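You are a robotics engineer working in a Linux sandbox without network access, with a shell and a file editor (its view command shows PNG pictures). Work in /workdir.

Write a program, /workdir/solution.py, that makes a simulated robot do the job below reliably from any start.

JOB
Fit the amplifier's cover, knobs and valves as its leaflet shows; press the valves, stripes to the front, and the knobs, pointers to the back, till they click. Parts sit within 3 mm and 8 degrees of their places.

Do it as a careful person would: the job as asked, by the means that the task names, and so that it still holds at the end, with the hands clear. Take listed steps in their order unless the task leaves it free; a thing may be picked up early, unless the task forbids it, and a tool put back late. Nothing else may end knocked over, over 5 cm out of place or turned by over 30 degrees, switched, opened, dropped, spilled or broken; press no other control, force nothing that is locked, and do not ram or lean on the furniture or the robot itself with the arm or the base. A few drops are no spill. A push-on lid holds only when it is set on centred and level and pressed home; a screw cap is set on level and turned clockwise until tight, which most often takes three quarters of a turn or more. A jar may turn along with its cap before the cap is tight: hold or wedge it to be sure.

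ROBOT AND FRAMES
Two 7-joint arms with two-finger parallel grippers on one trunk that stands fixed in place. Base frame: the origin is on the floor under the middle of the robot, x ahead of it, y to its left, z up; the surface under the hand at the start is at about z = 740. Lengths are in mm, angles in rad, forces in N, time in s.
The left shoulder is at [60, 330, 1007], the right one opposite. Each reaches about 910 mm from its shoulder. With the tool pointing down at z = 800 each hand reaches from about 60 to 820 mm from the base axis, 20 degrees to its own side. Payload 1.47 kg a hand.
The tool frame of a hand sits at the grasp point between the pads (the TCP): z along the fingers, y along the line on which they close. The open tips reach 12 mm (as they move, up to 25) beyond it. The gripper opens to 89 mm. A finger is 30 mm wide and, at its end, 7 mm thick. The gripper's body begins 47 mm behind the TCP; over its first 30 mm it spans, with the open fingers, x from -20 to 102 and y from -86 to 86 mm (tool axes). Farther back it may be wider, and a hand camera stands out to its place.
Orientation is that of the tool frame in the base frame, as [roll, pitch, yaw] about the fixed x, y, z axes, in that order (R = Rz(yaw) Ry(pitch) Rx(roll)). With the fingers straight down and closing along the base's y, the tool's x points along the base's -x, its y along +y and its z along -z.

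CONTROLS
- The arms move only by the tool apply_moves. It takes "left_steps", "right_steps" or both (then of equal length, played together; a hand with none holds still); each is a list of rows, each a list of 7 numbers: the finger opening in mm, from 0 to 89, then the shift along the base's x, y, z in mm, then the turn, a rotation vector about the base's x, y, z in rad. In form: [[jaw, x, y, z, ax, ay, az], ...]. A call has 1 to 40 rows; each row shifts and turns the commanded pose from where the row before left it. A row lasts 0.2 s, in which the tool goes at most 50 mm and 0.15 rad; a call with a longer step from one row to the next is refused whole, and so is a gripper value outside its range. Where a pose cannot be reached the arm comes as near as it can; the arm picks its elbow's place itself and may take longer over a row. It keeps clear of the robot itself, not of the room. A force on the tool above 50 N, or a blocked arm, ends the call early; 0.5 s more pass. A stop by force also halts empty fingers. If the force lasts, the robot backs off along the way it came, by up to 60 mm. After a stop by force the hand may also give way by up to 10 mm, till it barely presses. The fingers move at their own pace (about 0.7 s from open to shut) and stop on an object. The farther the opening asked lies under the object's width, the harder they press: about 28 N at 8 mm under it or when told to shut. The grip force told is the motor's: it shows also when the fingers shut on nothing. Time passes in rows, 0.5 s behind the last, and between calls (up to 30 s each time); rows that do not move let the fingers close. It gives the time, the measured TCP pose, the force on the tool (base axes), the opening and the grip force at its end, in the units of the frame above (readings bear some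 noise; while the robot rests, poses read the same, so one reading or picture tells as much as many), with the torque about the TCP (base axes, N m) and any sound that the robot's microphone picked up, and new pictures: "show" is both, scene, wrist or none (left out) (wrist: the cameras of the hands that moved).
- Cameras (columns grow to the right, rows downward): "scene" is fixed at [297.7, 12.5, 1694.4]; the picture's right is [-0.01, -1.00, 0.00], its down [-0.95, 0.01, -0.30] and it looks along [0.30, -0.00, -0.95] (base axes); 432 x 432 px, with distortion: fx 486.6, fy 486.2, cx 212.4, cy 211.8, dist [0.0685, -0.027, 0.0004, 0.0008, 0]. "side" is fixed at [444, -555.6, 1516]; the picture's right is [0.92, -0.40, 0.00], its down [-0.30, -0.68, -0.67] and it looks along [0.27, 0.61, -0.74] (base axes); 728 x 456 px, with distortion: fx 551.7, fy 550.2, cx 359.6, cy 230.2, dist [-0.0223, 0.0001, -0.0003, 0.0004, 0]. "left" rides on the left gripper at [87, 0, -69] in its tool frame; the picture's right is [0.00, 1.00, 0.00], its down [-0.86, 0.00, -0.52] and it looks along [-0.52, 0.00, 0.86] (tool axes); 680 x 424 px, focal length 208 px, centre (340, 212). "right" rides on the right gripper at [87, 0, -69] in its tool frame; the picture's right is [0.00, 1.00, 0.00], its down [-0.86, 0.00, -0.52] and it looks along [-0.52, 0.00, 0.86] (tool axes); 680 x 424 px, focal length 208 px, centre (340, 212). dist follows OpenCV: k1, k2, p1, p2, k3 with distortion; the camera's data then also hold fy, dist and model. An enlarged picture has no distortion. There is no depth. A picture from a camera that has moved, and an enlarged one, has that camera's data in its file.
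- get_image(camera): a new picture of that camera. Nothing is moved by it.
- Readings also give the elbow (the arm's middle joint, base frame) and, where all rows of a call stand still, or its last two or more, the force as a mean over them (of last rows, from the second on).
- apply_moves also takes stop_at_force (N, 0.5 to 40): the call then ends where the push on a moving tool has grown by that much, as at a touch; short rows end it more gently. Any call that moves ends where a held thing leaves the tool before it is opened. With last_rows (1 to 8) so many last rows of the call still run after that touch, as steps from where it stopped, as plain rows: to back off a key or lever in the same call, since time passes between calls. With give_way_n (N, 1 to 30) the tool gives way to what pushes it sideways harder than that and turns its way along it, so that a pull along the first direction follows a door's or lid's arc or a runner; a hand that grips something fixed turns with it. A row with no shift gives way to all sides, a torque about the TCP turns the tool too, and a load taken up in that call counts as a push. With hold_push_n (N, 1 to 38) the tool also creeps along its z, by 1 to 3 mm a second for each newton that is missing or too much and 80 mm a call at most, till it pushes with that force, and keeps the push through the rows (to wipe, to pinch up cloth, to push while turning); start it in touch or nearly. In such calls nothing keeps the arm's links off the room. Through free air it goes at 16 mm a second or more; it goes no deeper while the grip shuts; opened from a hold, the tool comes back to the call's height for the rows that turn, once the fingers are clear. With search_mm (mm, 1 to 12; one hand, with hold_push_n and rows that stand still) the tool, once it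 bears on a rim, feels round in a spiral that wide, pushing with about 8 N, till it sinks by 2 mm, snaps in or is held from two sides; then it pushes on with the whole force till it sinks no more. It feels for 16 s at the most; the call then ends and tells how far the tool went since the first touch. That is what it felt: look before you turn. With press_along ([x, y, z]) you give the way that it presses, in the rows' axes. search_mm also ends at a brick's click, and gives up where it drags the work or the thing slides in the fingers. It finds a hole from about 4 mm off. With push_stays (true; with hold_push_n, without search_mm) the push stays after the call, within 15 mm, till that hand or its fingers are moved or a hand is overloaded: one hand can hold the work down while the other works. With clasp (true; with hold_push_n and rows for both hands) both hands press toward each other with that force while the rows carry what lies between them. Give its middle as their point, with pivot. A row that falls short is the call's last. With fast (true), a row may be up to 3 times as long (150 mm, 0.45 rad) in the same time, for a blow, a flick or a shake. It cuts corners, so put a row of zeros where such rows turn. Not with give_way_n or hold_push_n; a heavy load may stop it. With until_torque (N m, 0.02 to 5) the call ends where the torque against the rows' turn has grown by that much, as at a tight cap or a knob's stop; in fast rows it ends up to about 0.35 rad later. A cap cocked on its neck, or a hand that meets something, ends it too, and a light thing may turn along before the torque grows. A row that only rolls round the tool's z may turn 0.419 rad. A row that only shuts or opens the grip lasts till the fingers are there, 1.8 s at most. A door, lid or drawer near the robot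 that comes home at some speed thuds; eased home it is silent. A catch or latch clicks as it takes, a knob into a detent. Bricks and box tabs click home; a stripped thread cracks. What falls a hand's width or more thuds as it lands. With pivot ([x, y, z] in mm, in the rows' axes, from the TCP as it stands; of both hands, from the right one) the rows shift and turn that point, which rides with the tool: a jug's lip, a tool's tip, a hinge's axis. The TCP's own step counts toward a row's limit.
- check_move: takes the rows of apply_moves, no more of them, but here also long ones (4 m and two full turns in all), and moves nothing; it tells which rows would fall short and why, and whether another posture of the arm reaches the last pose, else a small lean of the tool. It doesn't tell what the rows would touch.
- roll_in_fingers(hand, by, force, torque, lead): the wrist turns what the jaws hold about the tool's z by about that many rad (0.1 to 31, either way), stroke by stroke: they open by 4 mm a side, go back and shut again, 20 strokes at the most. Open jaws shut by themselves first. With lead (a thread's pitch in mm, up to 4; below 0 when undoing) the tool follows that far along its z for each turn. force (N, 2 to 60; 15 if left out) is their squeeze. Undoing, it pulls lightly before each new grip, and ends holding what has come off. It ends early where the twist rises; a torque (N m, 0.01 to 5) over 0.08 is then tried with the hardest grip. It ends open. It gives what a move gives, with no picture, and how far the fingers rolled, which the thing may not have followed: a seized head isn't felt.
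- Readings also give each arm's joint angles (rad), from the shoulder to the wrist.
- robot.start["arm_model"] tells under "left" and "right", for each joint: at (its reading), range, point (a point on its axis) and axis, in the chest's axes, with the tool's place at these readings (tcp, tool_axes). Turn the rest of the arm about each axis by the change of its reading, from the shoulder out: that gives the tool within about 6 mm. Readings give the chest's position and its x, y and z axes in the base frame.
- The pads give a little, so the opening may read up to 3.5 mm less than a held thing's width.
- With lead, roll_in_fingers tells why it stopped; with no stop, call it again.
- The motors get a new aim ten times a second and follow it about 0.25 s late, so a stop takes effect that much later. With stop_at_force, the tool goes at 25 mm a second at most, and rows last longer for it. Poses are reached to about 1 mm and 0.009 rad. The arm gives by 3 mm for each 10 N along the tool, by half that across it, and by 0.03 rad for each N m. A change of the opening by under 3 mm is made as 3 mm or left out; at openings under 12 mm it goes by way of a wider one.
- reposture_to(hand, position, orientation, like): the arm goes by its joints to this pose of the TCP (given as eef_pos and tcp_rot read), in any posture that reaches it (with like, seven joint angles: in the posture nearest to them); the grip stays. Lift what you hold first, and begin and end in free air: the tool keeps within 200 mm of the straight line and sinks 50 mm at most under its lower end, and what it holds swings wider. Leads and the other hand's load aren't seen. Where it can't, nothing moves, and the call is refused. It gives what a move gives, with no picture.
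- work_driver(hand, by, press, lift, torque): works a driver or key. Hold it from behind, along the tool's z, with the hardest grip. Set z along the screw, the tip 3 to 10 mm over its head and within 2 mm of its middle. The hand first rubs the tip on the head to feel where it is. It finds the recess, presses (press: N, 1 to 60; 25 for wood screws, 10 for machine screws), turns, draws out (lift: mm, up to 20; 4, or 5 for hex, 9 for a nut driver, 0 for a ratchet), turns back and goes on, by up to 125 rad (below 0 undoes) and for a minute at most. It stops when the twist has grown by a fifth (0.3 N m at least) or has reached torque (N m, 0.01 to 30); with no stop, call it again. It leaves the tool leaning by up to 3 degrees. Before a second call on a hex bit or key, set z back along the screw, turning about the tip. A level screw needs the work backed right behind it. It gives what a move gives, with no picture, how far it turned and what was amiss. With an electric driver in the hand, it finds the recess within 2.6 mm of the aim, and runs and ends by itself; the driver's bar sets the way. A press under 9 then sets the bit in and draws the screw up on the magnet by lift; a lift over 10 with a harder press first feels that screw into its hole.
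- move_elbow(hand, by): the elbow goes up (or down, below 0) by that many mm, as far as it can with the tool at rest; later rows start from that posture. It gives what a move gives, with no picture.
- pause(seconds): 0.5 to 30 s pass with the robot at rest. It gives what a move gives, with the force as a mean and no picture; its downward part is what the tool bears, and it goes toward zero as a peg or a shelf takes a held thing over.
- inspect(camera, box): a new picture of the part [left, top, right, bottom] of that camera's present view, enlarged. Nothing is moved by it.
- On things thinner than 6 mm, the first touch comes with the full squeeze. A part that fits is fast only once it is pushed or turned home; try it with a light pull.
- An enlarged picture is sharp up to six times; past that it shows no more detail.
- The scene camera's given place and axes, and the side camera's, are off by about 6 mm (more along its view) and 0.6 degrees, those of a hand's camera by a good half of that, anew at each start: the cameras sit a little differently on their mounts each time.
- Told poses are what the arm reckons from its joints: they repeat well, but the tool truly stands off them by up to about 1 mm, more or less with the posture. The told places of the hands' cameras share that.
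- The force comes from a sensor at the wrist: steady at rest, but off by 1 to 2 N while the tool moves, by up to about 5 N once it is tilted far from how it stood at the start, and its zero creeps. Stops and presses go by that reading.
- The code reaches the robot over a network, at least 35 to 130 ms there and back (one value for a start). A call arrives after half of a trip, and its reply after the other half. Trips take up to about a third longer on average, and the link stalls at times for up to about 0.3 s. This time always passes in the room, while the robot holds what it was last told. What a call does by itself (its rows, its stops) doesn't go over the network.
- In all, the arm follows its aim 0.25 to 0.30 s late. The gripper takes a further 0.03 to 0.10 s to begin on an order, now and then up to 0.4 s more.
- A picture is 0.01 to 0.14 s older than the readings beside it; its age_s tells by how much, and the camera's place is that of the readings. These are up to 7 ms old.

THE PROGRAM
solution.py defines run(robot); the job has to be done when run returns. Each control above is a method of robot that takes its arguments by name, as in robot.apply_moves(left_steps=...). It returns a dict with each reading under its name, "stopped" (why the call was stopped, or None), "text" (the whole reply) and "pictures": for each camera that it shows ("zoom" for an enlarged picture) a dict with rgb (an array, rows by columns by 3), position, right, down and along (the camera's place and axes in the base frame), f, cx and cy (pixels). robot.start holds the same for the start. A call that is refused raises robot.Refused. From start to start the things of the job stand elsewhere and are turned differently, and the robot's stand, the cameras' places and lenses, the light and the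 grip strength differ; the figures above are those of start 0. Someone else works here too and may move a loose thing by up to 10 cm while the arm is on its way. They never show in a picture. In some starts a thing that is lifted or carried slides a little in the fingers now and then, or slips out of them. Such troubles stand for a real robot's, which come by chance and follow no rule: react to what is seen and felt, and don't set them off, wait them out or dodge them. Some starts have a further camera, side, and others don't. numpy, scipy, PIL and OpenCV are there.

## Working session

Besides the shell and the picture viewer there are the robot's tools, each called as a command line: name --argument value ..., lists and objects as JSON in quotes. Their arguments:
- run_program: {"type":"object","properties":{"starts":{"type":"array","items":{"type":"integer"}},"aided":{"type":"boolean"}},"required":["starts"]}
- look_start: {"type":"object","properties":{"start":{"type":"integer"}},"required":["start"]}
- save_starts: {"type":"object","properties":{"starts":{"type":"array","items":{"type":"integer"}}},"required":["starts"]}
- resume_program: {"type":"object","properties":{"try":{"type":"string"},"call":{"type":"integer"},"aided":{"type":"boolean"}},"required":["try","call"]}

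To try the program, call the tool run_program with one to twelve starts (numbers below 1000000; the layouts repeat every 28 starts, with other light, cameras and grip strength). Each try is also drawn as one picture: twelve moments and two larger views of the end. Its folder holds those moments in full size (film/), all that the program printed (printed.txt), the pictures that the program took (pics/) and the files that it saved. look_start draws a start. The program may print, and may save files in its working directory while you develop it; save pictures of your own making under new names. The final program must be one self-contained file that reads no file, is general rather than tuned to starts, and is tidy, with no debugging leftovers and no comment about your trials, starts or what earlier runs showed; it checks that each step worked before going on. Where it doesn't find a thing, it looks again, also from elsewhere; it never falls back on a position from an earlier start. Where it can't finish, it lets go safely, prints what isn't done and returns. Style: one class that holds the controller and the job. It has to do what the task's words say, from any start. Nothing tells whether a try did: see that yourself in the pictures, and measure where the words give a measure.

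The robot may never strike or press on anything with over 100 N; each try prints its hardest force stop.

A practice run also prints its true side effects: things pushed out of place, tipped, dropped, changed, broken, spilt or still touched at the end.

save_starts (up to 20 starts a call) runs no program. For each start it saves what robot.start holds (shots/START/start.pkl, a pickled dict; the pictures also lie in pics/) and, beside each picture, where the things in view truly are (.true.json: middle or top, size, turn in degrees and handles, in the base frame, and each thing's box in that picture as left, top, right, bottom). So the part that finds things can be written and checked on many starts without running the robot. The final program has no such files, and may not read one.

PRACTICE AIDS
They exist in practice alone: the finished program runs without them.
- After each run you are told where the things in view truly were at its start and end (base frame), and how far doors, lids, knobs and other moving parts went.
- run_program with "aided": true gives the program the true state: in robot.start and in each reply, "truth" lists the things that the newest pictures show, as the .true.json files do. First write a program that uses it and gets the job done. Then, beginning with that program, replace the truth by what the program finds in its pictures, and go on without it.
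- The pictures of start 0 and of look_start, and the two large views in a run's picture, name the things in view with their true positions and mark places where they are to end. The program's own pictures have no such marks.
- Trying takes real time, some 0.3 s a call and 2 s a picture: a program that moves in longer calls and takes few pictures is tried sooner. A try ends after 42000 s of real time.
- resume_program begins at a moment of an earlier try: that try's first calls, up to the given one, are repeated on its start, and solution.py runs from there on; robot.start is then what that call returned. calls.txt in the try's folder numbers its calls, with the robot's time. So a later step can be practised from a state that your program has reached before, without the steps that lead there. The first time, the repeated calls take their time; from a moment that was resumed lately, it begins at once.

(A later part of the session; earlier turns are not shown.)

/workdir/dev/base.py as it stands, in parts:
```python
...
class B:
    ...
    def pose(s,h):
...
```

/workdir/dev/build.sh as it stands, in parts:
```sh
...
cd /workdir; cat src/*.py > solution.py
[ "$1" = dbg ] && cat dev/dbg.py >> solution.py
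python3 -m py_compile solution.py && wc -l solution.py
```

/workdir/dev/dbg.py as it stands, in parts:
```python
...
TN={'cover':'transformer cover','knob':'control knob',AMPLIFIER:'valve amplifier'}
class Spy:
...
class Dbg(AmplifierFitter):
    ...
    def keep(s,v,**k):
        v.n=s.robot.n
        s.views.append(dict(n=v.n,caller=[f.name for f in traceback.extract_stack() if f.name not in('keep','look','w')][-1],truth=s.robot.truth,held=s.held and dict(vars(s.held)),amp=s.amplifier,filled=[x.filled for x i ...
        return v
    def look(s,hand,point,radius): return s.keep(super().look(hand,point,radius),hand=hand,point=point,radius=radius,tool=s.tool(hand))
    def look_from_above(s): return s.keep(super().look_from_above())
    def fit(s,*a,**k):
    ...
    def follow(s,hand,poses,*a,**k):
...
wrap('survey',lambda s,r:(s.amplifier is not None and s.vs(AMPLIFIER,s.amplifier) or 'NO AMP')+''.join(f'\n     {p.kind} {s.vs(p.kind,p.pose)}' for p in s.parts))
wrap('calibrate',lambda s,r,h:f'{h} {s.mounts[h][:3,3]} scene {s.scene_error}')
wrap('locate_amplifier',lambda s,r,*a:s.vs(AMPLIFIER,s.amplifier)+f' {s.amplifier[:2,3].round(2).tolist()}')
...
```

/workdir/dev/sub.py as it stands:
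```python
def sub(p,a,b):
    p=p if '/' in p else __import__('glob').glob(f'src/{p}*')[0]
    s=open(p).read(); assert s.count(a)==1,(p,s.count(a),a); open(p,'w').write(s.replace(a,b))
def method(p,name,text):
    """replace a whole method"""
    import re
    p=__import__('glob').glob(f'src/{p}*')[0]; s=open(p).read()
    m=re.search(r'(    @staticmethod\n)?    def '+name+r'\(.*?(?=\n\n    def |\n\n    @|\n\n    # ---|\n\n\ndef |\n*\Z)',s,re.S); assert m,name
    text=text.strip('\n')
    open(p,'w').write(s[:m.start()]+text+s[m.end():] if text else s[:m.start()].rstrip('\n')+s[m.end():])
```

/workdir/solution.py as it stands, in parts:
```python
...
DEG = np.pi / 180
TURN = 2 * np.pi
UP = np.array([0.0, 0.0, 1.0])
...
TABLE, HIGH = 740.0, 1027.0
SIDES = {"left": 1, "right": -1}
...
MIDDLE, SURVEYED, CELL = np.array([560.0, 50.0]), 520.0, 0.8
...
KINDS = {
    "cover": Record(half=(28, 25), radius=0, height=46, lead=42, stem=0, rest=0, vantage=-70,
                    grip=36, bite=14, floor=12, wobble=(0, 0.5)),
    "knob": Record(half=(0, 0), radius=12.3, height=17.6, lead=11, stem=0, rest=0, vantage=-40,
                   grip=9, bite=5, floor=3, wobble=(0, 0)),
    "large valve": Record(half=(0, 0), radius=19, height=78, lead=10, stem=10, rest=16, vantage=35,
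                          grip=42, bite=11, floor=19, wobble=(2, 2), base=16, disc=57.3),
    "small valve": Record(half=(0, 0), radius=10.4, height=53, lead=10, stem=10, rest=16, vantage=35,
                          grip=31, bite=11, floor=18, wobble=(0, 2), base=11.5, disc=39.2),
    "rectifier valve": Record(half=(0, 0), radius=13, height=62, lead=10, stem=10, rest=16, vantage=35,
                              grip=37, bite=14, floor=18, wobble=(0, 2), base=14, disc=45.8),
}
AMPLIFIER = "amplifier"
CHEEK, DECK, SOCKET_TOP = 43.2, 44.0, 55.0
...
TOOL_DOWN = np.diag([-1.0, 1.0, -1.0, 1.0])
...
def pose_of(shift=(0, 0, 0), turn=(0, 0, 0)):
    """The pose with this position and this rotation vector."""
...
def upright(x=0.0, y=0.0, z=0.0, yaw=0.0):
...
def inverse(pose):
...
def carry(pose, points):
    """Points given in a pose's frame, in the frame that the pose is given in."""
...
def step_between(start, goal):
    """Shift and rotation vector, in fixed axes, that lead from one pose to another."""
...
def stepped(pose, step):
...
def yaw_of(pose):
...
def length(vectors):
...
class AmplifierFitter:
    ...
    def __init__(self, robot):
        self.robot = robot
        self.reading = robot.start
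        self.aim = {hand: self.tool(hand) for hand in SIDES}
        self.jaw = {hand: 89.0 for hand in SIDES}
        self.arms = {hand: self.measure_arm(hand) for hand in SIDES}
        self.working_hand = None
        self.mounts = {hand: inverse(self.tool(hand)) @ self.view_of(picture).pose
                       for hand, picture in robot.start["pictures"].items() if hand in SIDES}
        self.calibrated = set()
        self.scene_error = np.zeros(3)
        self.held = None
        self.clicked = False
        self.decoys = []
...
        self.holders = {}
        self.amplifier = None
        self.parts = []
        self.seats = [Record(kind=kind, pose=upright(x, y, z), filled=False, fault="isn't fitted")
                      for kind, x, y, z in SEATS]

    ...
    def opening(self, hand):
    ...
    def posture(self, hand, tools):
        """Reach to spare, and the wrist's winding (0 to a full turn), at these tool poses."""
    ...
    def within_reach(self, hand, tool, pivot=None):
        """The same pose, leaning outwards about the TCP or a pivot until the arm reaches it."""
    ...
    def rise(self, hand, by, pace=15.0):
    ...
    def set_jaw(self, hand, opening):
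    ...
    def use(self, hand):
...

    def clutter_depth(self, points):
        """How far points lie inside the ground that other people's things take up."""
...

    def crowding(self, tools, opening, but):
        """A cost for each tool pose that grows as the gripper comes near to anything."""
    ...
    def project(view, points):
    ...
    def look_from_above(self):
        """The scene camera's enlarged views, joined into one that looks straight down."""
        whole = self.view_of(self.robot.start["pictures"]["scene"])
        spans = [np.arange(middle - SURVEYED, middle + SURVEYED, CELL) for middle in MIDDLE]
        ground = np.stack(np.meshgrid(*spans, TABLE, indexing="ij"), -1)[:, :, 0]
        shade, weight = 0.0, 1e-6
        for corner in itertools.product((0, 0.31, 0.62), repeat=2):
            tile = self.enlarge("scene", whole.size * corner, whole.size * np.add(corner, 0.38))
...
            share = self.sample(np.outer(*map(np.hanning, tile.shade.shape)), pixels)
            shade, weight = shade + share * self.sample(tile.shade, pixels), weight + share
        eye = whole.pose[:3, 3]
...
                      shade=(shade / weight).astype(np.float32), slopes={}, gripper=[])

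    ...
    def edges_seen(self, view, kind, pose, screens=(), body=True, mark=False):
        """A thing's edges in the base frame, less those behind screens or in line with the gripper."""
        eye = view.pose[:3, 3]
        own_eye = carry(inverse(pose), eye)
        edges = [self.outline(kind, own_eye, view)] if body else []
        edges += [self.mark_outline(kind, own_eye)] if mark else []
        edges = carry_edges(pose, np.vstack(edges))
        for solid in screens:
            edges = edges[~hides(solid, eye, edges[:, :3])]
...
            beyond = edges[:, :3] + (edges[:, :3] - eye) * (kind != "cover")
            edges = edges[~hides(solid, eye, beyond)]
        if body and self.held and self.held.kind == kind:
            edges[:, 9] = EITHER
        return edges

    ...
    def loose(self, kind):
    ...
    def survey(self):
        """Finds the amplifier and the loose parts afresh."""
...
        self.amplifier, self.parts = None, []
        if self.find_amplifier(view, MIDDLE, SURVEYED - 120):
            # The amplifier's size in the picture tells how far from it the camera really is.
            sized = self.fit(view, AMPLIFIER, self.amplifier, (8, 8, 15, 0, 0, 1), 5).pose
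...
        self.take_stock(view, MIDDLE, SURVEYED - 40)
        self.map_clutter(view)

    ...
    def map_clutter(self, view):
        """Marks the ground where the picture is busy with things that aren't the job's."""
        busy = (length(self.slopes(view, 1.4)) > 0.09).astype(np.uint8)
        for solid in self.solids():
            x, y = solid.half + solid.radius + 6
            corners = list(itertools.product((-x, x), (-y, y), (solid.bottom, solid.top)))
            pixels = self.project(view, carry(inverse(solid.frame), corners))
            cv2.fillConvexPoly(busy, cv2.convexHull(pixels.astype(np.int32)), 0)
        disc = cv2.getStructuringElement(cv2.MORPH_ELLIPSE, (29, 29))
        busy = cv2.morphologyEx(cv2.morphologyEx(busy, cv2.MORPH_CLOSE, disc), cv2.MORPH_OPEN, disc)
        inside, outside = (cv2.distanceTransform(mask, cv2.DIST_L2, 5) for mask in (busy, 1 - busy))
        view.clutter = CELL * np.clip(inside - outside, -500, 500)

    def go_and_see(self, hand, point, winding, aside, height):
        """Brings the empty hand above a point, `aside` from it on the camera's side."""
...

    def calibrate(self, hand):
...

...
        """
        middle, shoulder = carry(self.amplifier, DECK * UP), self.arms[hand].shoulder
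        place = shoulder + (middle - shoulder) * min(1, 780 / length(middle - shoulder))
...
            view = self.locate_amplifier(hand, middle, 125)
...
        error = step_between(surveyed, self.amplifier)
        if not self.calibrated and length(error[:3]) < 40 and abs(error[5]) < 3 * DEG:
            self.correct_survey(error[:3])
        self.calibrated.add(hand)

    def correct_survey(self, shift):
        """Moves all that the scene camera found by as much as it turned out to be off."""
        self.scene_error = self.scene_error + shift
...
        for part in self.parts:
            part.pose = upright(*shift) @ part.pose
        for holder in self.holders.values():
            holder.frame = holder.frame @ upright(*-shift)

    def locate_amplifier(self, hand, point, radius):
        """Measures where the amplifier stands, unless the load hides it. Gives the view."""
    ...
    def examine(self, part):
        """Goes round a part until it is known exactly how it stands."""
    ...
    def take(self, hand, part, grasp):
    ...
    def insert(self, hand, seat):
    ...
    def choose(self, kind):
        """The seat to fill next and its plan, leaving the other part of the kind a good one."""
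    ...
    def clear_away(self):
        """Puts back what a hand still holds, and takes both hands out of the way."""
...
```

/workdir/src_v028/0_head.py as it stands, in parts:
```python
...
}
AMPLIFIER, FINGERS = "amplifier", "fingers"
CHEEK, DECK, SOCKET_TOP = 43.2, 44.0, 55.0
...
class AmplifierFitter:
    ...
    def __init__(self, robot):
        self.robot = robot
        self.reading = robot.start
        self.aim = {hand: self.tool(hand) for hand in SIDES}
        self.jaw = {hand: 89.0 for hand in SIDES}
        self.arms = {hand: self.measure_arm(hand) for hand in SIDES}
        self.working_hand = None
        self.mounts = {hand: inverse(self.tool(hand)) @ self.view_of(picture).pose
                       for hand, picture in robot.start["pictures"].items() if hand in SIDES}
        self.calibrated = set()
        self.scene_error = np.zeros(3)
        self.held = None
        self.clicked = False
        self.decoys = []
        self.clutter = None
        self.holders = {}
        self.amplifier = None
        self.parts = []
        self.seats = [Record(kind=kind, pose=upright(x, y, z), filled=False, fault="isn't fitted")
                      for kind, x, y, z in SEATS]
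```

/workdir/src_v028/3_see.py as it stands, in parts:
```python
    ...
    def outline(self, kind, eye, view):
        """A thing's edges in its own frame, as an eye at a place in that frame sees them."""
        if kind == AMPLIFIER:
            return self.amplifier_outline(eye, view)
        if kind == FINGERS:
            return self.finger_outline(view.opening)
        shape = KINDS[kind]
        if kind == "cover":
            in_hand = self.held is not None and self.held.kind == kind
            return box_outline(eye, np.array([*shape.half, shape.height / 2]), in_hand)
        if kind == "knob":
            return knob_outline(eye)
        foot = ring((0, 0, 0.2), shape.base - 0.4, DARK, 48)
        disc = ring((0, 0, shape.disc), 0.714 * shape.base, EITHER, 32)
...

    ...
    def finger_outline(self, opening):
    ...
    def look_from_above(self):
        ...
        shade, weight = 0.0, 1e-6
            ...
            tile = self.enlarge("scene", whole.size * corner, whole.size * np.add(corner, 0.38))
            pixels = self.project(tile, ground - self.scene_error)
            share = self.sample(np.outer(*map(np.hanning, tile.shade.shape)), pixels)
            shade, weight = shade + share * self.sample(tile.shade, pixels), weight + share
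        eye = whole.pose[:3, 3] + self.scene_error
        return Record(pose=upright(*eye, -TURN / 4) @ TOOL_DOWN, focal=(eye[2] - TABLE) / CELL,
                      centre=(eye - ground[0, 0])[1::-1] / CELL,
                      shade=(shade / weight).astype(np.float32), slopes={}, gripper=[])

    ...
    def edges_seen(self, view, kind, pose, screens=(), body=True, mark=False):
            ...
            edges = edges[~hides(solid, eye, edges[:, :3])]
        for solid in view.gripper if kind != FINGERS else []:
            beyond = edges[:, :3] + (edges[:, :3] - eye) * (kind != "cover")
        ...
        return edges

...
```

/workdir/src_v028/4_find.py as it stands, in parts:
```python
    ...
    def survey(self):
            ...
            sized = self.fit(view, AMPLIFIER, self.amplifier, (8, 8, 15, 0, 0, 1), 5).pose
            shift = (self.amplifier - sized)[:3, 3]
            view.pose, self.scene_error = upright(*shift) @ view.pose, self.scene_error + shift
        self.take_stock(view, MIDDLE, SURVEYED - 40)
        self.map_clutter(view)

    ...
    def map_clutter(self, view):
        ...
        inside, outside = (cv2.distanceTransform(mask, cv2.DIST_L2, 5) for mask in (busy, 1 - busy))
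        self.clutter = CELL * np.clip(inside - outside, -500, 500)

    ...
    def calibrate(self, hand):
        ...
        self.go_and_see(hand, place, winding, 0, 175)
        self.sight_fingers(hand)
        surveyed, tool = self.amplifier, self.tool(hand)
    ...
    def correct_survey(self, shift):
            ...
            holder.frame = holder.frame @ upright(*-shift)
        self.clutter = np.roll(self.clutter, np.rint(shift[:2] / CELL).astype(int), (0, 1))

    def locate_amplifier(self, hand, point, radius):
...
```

View /workdir/view/a.png

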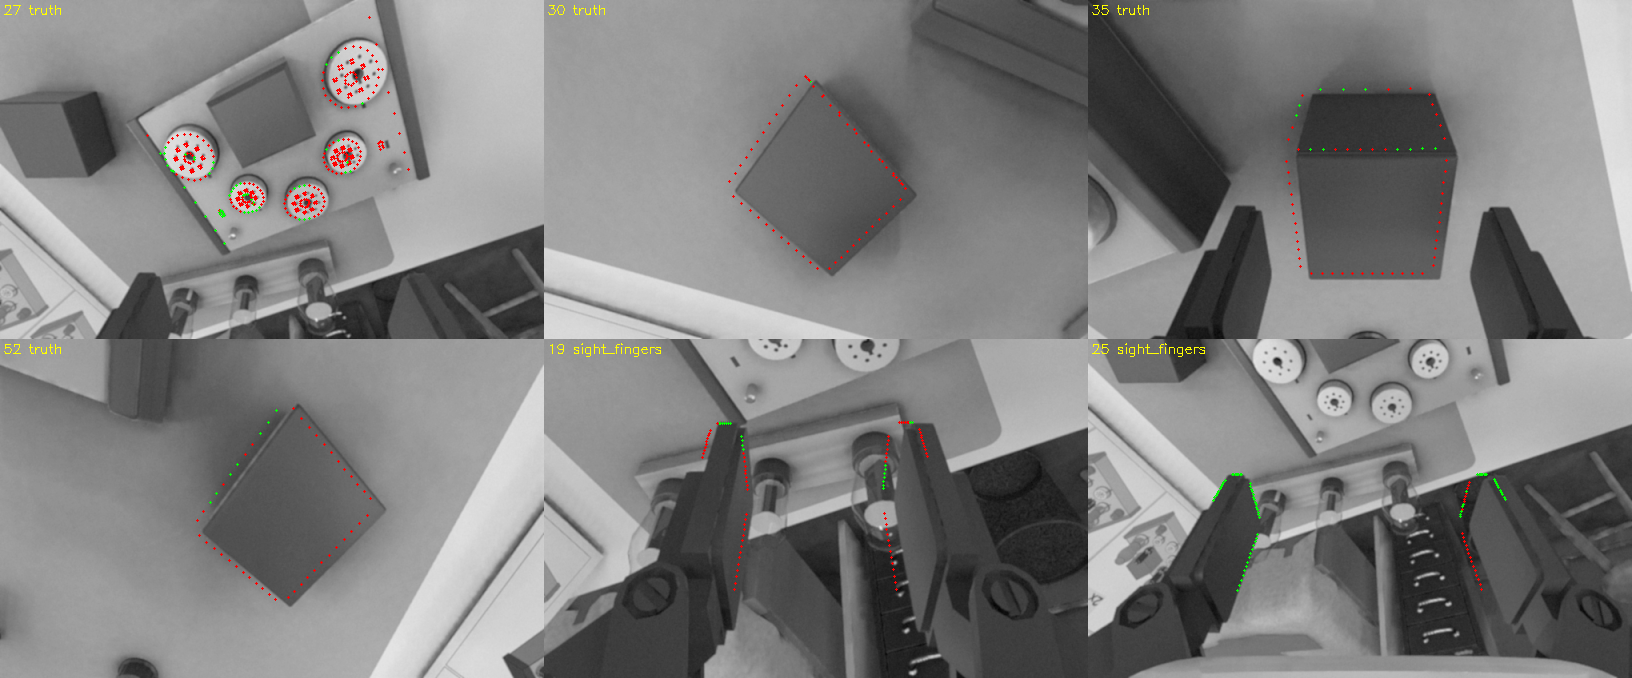

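```bash
cd /workdir && rm -rf src_v028 && cp -r src src_v028
python3 - <<'E'
import sys; sys.path.insert(0,'dev')
from sub import *
method('4','sight_fingers',''); method('3','finger_outline','')
sub('3','''        if kind == FINGERS:
            return self.finger_outline(view.opening)
''','')
sub('3','for solid in view.gripper if kind != FINGERS else []:','for solid in view.gripper:')
sub('0','AMPLIFIER, FINGERS = "amplifier", "fingers"','AMPLIFIER = "amplifier"')
method('4','calibrate','''
    def calibrate(self, hand):
        """Finds how a hand's camera really sits.

        Half a turn of the wrist reverses the camera's errors, so the amplifier truly stands
        midway between two such sightings, and on the table.
        """
        middle, shoulder = carry(self.amplifier, DECK * UP), self.arms[hand].shoulder
        place = shoulder + (middle - shoulder) * min(1, 780 / length(middle - shoulder))
        now, surveyed, sightings = self.posture(hand, self.aim[hand])[1], self.amplifier, []
        for winding in sorted((90 * DEG, 270 * DEG), key=lambda winding: abs(winding - now)):
            self.go_and_see(hand, place, winding, 0, 150)
            view = self.locate_amplifier(hand, middle, 125)
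            sightings.append(self.fit(view, AMPLIFIER, self.amplifier, (5, 5, 5, 1, 1, 2), 4).pose)
        true, tool = stepped(sightings[0], step_between(*sightings) / 2), self.tool(hand)
        true[:3, 3] += tool[:3, 2] * (TABLE - true[2, 3]) / tool[2, 2]
        self.mounts[hand] = inverse(tool) @ true @ inverse(sightings[1]) @ view.pose
        self.amplifier = upright(*true[:3, 3], yaw_of(true))
        error = step_between(surveyed, self.amplifier)
        if not self.calibrated and length(error[:3]) < 40 and abs(error[5]) < 3 * DEG:
            self.correct_survey(error[:3])
        self.calibrated.add(hand)
''')
sub('3','pixels = self.project(tile, ground - self.scene_error)','pixels = self.project(tile, ground)')
sub('3','''        eye = whole.pose[:3, 3] + self.scene_error
        return Record(pose=upright(*eye, -TURN / 4) @ TOOL_DOWN, focal=(eye[2] - TABLE) / CELL,
                      centre=(eye - ground[0, 0])[1::-1] / CELL,
''','''        eye = whole.pose[:3, 3]
        return Record(pose=upright(*eye + self.scene_error, -TURN / 4) @ TOOL_DOWN,
                      focal=(eye[2] - TABLE) / CELL, centre=(eye - ground[0, 0])[1::-1] / CELL,
''')
sub('4','''        self.clutter = np.roll(self.clutter, np.rint(shift[:2] / CELL).astype(int), (0, 1))
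''','')
sub('4','''        self.scene_error = self.scene_error + shift
        for part''','''        self.scene_error = self.scene_error + shift
        self.overview.pose = upright(*shift) @ self.overview.pose
        for part''')
sub('4','''        view = self.look_from_above()
''','''        view = self.overview = self.look_from_above()
        self.first_overview = self.first_overview or view
''')
sub('4','''            shift = (self.amplifier - sized)[:3, 3]
            view.pose, self.scene_error = upright(*shift) @ view.pose, self.scene_error + shift
''','''            self.correct_survey((self.amplifier - sized)[:3, 3])
''')
sub('4','self.clutter = CELL * np.clip','view.clutter = CELL * np.clip')
sub('0','        self.clutter = None\n','        self.overview = self.first_overview = None\n')
method('2','clutter_depth','''
    def clutter_depth(self, points):
        """How far points lie inside the ground that other people's things take up."""
        pixels = self.project(self.overview, points * (1, 1, 0) + TABLE * UP)
        cells = np.clip(np.rint(pixels).astype(int), 0, len(self.overview.clutter) - 1)
        return self.overview.clutter[cells[..., 1], cells[..., 0]]
''')
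sub('dev/dbg.py',"if a!='slopes'","if a not in('slopes','clutter')")
E
cat > dev/e2.py <<'E'

def run(robot):
    f=Dbg(Spy(robot)); f.clear_away(); f.survey(); f.use('left'); f.use('right')
    rng=np.random.default_rng(int(f.amplifier[0,3]))
    for kind in ('cover','knob','knob','small valve','large valve','rectifier valve','small valve'):
      try:
        for p in f.loose(kind):
            if not p.examined: f.examine(p)
        seat,plan=f.choose(kind); h=plan.hand; p=plan.part; p.pose=plan.pose
        f.take(h,p,plan.grasp); f.rise(h,55)
        tip=rng.choice([-1,1])*rng.uniform(25,45)*DEG*(1 if 'valve' not in kind else .4)
        away=(np.array([560,-60,0])-f.aim[h][:3,3])*(1,1,0); away*=('valve' in kind)*rng.uniform(5,30)/length(away)
        f.follow(h,[f.within_reach(h,upright(*away)@f.aim[h]@pose_of(turn=(0,tip,0)))])
        f.set_jaw(h,f.opening(h)+12); f.held=None; f.robot.pause(seconds=3)
      except Exception as e: print(repr(e))
    f.clear_away(); f.robot.get_image(camera='scene'); T=list(f.robot.truth); f.look_from_above(); f.views[-1]['truth']=T
    for t in T:
        k={v:k for k,v in TN.items()}.get(t['name'],t['name']); c=np.array(t['centre'])
        if k in KINDS: print(k,c[2],t['tilt'],end='; ')
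        if k in KINDS and t['tilt']>3 and c[2]>700:
          try:
            h=min(SIDES,key=lambda h:length(c-f.arms[h].shoulder)); f.use(h)
            for w,a in ((90,0),(180,-40),(270,0)):
                f.go_and_see(h,c,w*DEG,a,100); f.look(h,c,70)
          except Exception as e: print(repr(e))
    pickle.dump(f.views,open('log.pkl','wb'))
E
cat src/*.py dev/dbg.py dev/e2.py > solution.py; python3 -m py_compile solution.py
```

```text
(no output)
```

run_program --starts '[117,119,106,112,113]' --aided true

```text
start 117: the program ran to its end; ended at 464 s after 228 calls; force stops 0; side effects: va red on the floor; picture: runs/029_start117/film.png
truly, at the start (base frame, mm): valve amplifier middle [503.0, 93.0, 783.0], turned 179.0 degrees; transformer cover middle [659.0, 9.0, 763.0], turned 64.0 degrees; large valve middle [685.0, 211.0, 790.0], turned -59.0 degrees; large valve middle [537.0, 236.0, 790.0], turned -154.0 degrees; rectifier valve middle [611.0, 223.0, 782.0], turned -129.0 degrees; small valve middle [493.0, -95.0, 777.0], turned -39.0 degrees; small valve middle [433.0, -96.0, 777.0], turned -124.0 degrees; control knob middle [627.0, -186.0, 749.0], turned -154.0 degrees; control knob middle [595.0, -119.0, 749.0], turned -29.0 degrees; gauze panel middle [512.0, -300.0, 787.0], turned -90.0 degrees; short valve holder middle [463.0, -95.0, 748.0], turned -89.0 degrees; gauze panel middle [554.0, -300.0, 787.0], turned -90.0 degrees; gauze panel middle [596.0, -300.0, 787.0], turned -90.0 degrees; gauze panel middle [638.0, -300.0, 787.0], turned -90.0 degrees; panel holder middle [575.0, -300.0, 748.0], turned -90.0 degrees; long valve holder middle [611.0, 223.0, 748.0], turned -99.0 degrees
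truly, at the end (base frame, mm): valve amplifier middle [503.0, 93.0, 783.0], turned 179.0 degrees; transformer cover middle [698.0, 7.0, 768.0], turned 92.0 degrees; large valve middle [685.0, 211.0, 790.0], turned -59.0 degrees; large valve middle [538.0, 227.0, 792.0], turned -160.0 degrees; rectifier valve middle [966.0, 97.0, 14.0], turned -4.0 degrees; small valve middle [370.0, -177.0, 751.0], turned 161.0 degrees; small valve middle [374.0, -6.0, 751.0], turned -137.0 degrees; control knob middle [682.0, -241.0, 748.0], turned -129.0 degrees; control knob middle [606.0, -140.0, 749.0], turned -4.0 degrees; gauze panel middle [638.0, -300.0, 787.0], turned -90.0 degrees; gauze panel middle [596.0, -300.0, 787.0], turned -90.0 degrees; gauze panel middle [554.0, -300.0, 787.0], turned -90.0 degrees; panel holder middle [575.0, -300.0, 748.0], turned -90.0 degrees; gauze panel middle [512.0, -300.0, 787.0], turned -90.0 degrees; cheese safe frame middle [578.0, -455.0, 797.0], turned -90.0 degrees; short valve holder middle [463.0, -95.0, 748.0], turned -89.0 degrees
cover 768.0 90; large valve 790.0 0; large valve 792.0 24; rectifier valve 14.0 91; small valve 751.0 92; small valve 751.0 92; knob 748.0 180; knob 749.0 0;

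start 119: the program ran to its end; ended at 366 s after 180 calls; force stops 0; side effects: va red on the floor; va large1 broken; picture: runs/029_start119/film.png
truly, at the start (base frame, mm): valve amplifier middle [502.0, -15.0, 783.0], turned -157.0 degrees; transformer cover middle [708.0, -47.0, 763.0], turned -114.0 degrees; large valve middle [637.0, 196.0, 790.0], turned -47.0 degrees; large valve middle [488.0, 188.0, 790.0], turned -142.0 degrees; rectifier valve middle [563.0, 192.0, 782.0], turned -117.0 degrees; small valve middle [620.0, -150.0, 777.0], turned -40.0 degrees; small valve middle [560.0, -150.0, 777.0], turned -125.0 degrees; control knob middle [618.0, -233.0, 749.0], turned 38.0 degrees; control knob middle [440.0, -171.0, 749.0], turned -24.0 degrees; gauze panel middle [562.0, -350.0, 787.0], turned -90.0 degrees; short valve holder middle [590.0, -150.0, 748.0], turned -90.0 degrees; gauze panel middle [604.0, -350.0, 787.0], turned -90.0 degrees; long valve holder middle [563.0, 192.0, 748.0], turned -87.0 degrees; gauze panel middle [646.0, -350.0, 787.0], turned -90.0 degrees; panel holder middle [625.0, -350.0, 748.0], turned -90.0 degrees; gauze panel middle [688.0, -350.0, 787.0], turned -90.0 degrees
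truly, at the end (base frame, mm): 
cover 763.0 0; large valve 790.0 0; large valve 790.0 0; rectifier valve 782.0 0; small valve 777.0 0; small valve 777.0 0; knob 749.0 0; knob 821.0 36;

start 106: the program ran to its end; ended at 469 s after 226 calls; force stops 0; side effects: va red on the floor; picture: runs/029_start106/film.png
truly, at the start (base frame, mm): valve amplifier middle [619.0, 15.0, 783.0], turned -95.0 degrees; transformer cover middle [704.0, -156.0, 763.0], turned -156.0 degrees; large valve middle [701.0, 178.0, 790.0], turned -60.0 degrees; large valve middle [553.0, 204.0, 790.0], turned -155.0 degrees; rectifier valve middle [627.0, 191.0, 782.0], turned -130.0 degrees; small valve middle [619.0, -148.0, 777.0], turned -38.0 degrees; small valve middle [559.0, -150.0, 777.0], turned -123.0 degrees; control knob middle [673.0, -248.0, 749.0], turned -110.0 degrees; control knob middle [524.0, -243.0, 749.0], turned -67.0 degrees; short valve holder middle [589.0, -149.0, 748.0], turned -88.0 degrees; gauze panel middle [562.0, -350.0, 787.0], turned -90.0 degrees; gauze panel middle [604.0, -350.0, 787.0], turned -90.0 degrees; gauze panel middle [646.0, -350.0, 787.0], turned -90.0 degrees; long valve holder middle [627.0, 191.0, 748.0], turned -100.0 degrees; panel holder middle [625.0, -350.0, 748.0], turned -90.0 degrees; gauze panel middle [688.0, -350.0, 787.0], turned -90.0 degrees
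truly, at the end (base frame, mm): valve amplifier middle [619.0, 15.0, 783.0], turned -95.0 degrees; transformer cover middle [714.0, -192.0, 763.0], turned -144.0 degrees; large valve middle [678.0, 130.0, 778.0], turned -55.0 degrees; large valve middle [553.0, 204.0, 790.0], turned -155.0 degrees; rectifier valve middle [801.0, -185.0, 14.0], turned -176.0 degrees; small valve middle [617.0, -185.0, 759.0], turned 118.0 degrees; small valve middle [512.0, -64.0, 751.0], turned -138.0 degrees; control knob middle [664.0, -259.0, 749.0], turned -106.0 degrees; control knob middle [480.0, -214.0, 752.0], turned -156.0 degrees; short valve holder middle [589.0, -149.0, 748.0], turned -88.0 degrees; gauze panel middle [562.0, -350.0, 787.0], turned -90.0 degrees; gauze panel middle [604.0, -350.0, 787.0], turned -90.0 degrees; gauze panel middle [646.0, -350.0, 787.0], turned -90.0 degrees; panel holder middle [625.0, -350.0, 748.0], turned -90.0 degrees; gauze panel middle [688.0, -350.0, 787.0], turned -90.0 degrees; thumb nut middle [519.0, -470.0, 748.0], turned -90.0 degrees
cover 763.0 0; large valve 778.0 34; large valve 790.0 0; rectifier valve 14.0 91; small valve 759.0 119; small valve 751.0 92; knob 749.0 0; knob 752.0 98;

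start 112: the program ran to its end; ended at 431 s after 214 calls; force stops 0; side effects: va red on the floor; va large1 broken; picture: runs/029_start112/film.png
truly, at the start (base frame, mm): valve amplifier middle [527.0, 3.0, 783.0], turned -144.0 degrees; transformer cover middle [690.0, -32.0, 763.0], turned 81.0 degrees; large valve middle [686.0, 168.0, 790.0], turned -59.0 degrees; large valve middle [538.0, 192.0, 790.0], turned -154.0 degrees; rectifier valve middle [612.0, 180.0, 782.0], turned -129.0 degrees; small valve middle [637.0, -152.0, 777.0], turned -47.0 degrees; small valve middle [577.0, -145.0, 777.0], turned -132.0 degrees; control knob middle [687.0, -224.0, 749.0], turned -139.0 degrees; control knob middle [455.0, -168.0, 749.0], turned 4.0 degrees; short valve holder middle [607.0, -148.0, 748.0], turned -97.0 degrees; gauze panel middle [562.0, -350.0, 787.0], turned -90.0 degrees; gauze panel middle [604.0, -350.0, 787.0], turned -90.0 degrees; gauze panel middle [646.0, -350.0, 787.0], turned -90.0 degrees; long valve holder middle [612.0, 180.0, 748.0], turned -99.0 degrees; panel holder middle [625.0, -350.0, 748.0], turned -90.0 degrees; gauze panel middle [688.0, -350.0, 787.0], turned -90.0 degrees
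truly, at the end (base frame, mm): valve amplifier middle [527.0, 3.0, 783.0], turned -144.0 degrees; transformer cover middle [693.0, 5.0, 763.0], turned 84.0 degrees; large valve middle [686.0, 168.0, 790.0], turned -59.0 degrees; large valve middle [-10847.0, -1174.0, -59973.0], turned 55.0 degrees; rectifier valve middle [637.0, 241.0, 14.0], turned -67.0 degrees; small valve middle [643.0, -85.0, 751.0], turned -37.0 degrees; small valve middle [517.0, -153.0, 751.0], turned 97.0 degrees; control knob middle [701.0, -261.0, 748.0], turned 100.0 degrees; control knob middle [421.0, -68.0, 748.0], turned 48.0 degrees; short valve holder middle [607.0, -148.0, 748.0], turned -97.0 degrees; gauze panel middle [562.0, -350.0, 787.0], turned -90.0 degrees; long valve holder middle [612.0, 180.0, 748.0], turned -99.0 degrees; gauze panel middle [604.0, -350.0, 787.0], turned -90.0 degrees; panel holder middle [625.0, -350.0, 748.0], turned -90.0 degrees; gauze panel middle [646.0, -350.0, 787.0], turned -90.0 degrees; gauze panel middle [688.0, -350.0, 787.0], turned -90.0 degrees
cover 763.0 0; large valve 790.0 0; large valve -59973.0 37; rectifier valve 14.0 91; small valve 751.0 92; small valve 751.0 92; knob 748.0 180; knob 748.0 180;

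start 113: the program ran to its end; ended at 479 s after 236 calls; force stops 0; side effects: none; picture: runs/029_start113/film.png
truly, at the start (base frame, mm): valve amplifier middle [594.0, -90.0, 783.0], turned 144.0 degrees; transformer cover middle [773.0, -180.0, 763.0], turned 167.0 degrees; large valve middle [708.0, 82.0, 790.0], turned -54.0 degrees; large valve middle [559.0, 91.0, 790.0], turned -149.0 degrees; rectifier valve middle [634.0, 86.0, 782.0], turned -124.0 degrees; small valve middle [593.0, -255.0, 777.0], turned -53.0 degrees; small valve middle [534.0, -241.0, 777.0], turned -138.0 degrees; control knob middle [693.0, -245.0, 749.0], turned -115.0 degrees; control knob middle [465.0, -278.0, 749.0], turned -30.0 degrees; long valve holder middle [634.0, 86.0, 748.0], turned -94.0 degrees; short valve holder middle [563.0, -248.0, 748.0], turned -103.0 degrees; gauze panel middle [562.0, -450.0, 787.0], turned -90.0 degrees; gauze panel middle [604.0, -450.0, 787.0], turned -90.0 degrees; gauze panel middle [646.0, -450.0, 787.0], turned -90.0 degrees; panel holder middle [625.0, -450.0, 748.0], turned -90.0 degrees
truly, at the end (base frame, mm): valve amplifier middle [594.0, -90.0, 783.0], turned 144.0 degrees; transformer cover middle [767.0, -270.0, 765.0], turned 137.0 degrees; large valve middle [708.0, 82.0, 790.0], turned -54.0 degrees; large valve middle [595.0, 18.0, 758.0], turned -119.0 degrees; rectifier valve middle [712.0, -62.0, 754.0], turned 81.0 degrees; small valve middle [504.0, -326.0, 751.0], turned 134.0 degrees; small valve middle [504.0, -189.0, 751.0], turned -136.0 degrees; control knob middle [655.0, -200.0, 748.0], turned -102.0 degrees; control knob middle [460.0, -157.0, 749.0], turned -26.0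 degrees; short valve holder middle [563.0, -248.0, 748.0], turned -103.0 degrees; gauze panel middle [646.0, -450.0, 787.0], turned -90.0 degrees; gauze panel middle [688.0, -450.0, 787.0], turned -90.0 degrees; gauze panel middle [604.0, -450.0, 787.0], turned -90.0 degrees; panel holder middle [625.0, -450.0, 748.0], turned -90.0 degrees; gauze panel middle [562.0, -450.0, 787.0], turned -90.0 degrees; leaflet middle [939.0, -119.0, 873.0], turned -89.0 degrees
cover 765.0 90; large valve 790.0 0; large valve 758.0 86; rectifier valve 754.0 91; small valve 751.0 92; small valve 751.0 92; knob 748.0 180; knob 749.0 0;
```

```bash
cd /workdir && wc -l src/* && ls dev && cat dev/build.sh
```

```text
  260 src/0_head.py
  174 src/1_arm.py
  159 src/2_plan.py
  269 src/3_see.py
  193 src/4_find.py
  335 src/5_job.py
 1390 total
ampviews.pkl
base.py
build.sh
cam.py
collect1.py
dbg.py
e1.py
e2.py
geo1.py
geo2.py
geo3.py
geo4.py
geo5.py
lay.py
mont.py
off.py
plantest.py
resume.py
show.py
snap.py
sub.py
sum.py
t_c.py
t_cal.py
t_cal2.py
t_cal3.py
t_calz.py
t_cov.py
t_crop.py
t_gauge.py
t_k.py
t_k2.py
t_spot.py
t_stock.py
t_survey.py
t_survey2.py
t_top.py
tops.pkl
#!/bin/sh
cd /workdir; cat src/*.py > solution.py
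[ "$1" = dbg ] && cat dev/dbg.py >> solution.py
python3 -m py_compile solution.py && wc -l solution.py
```

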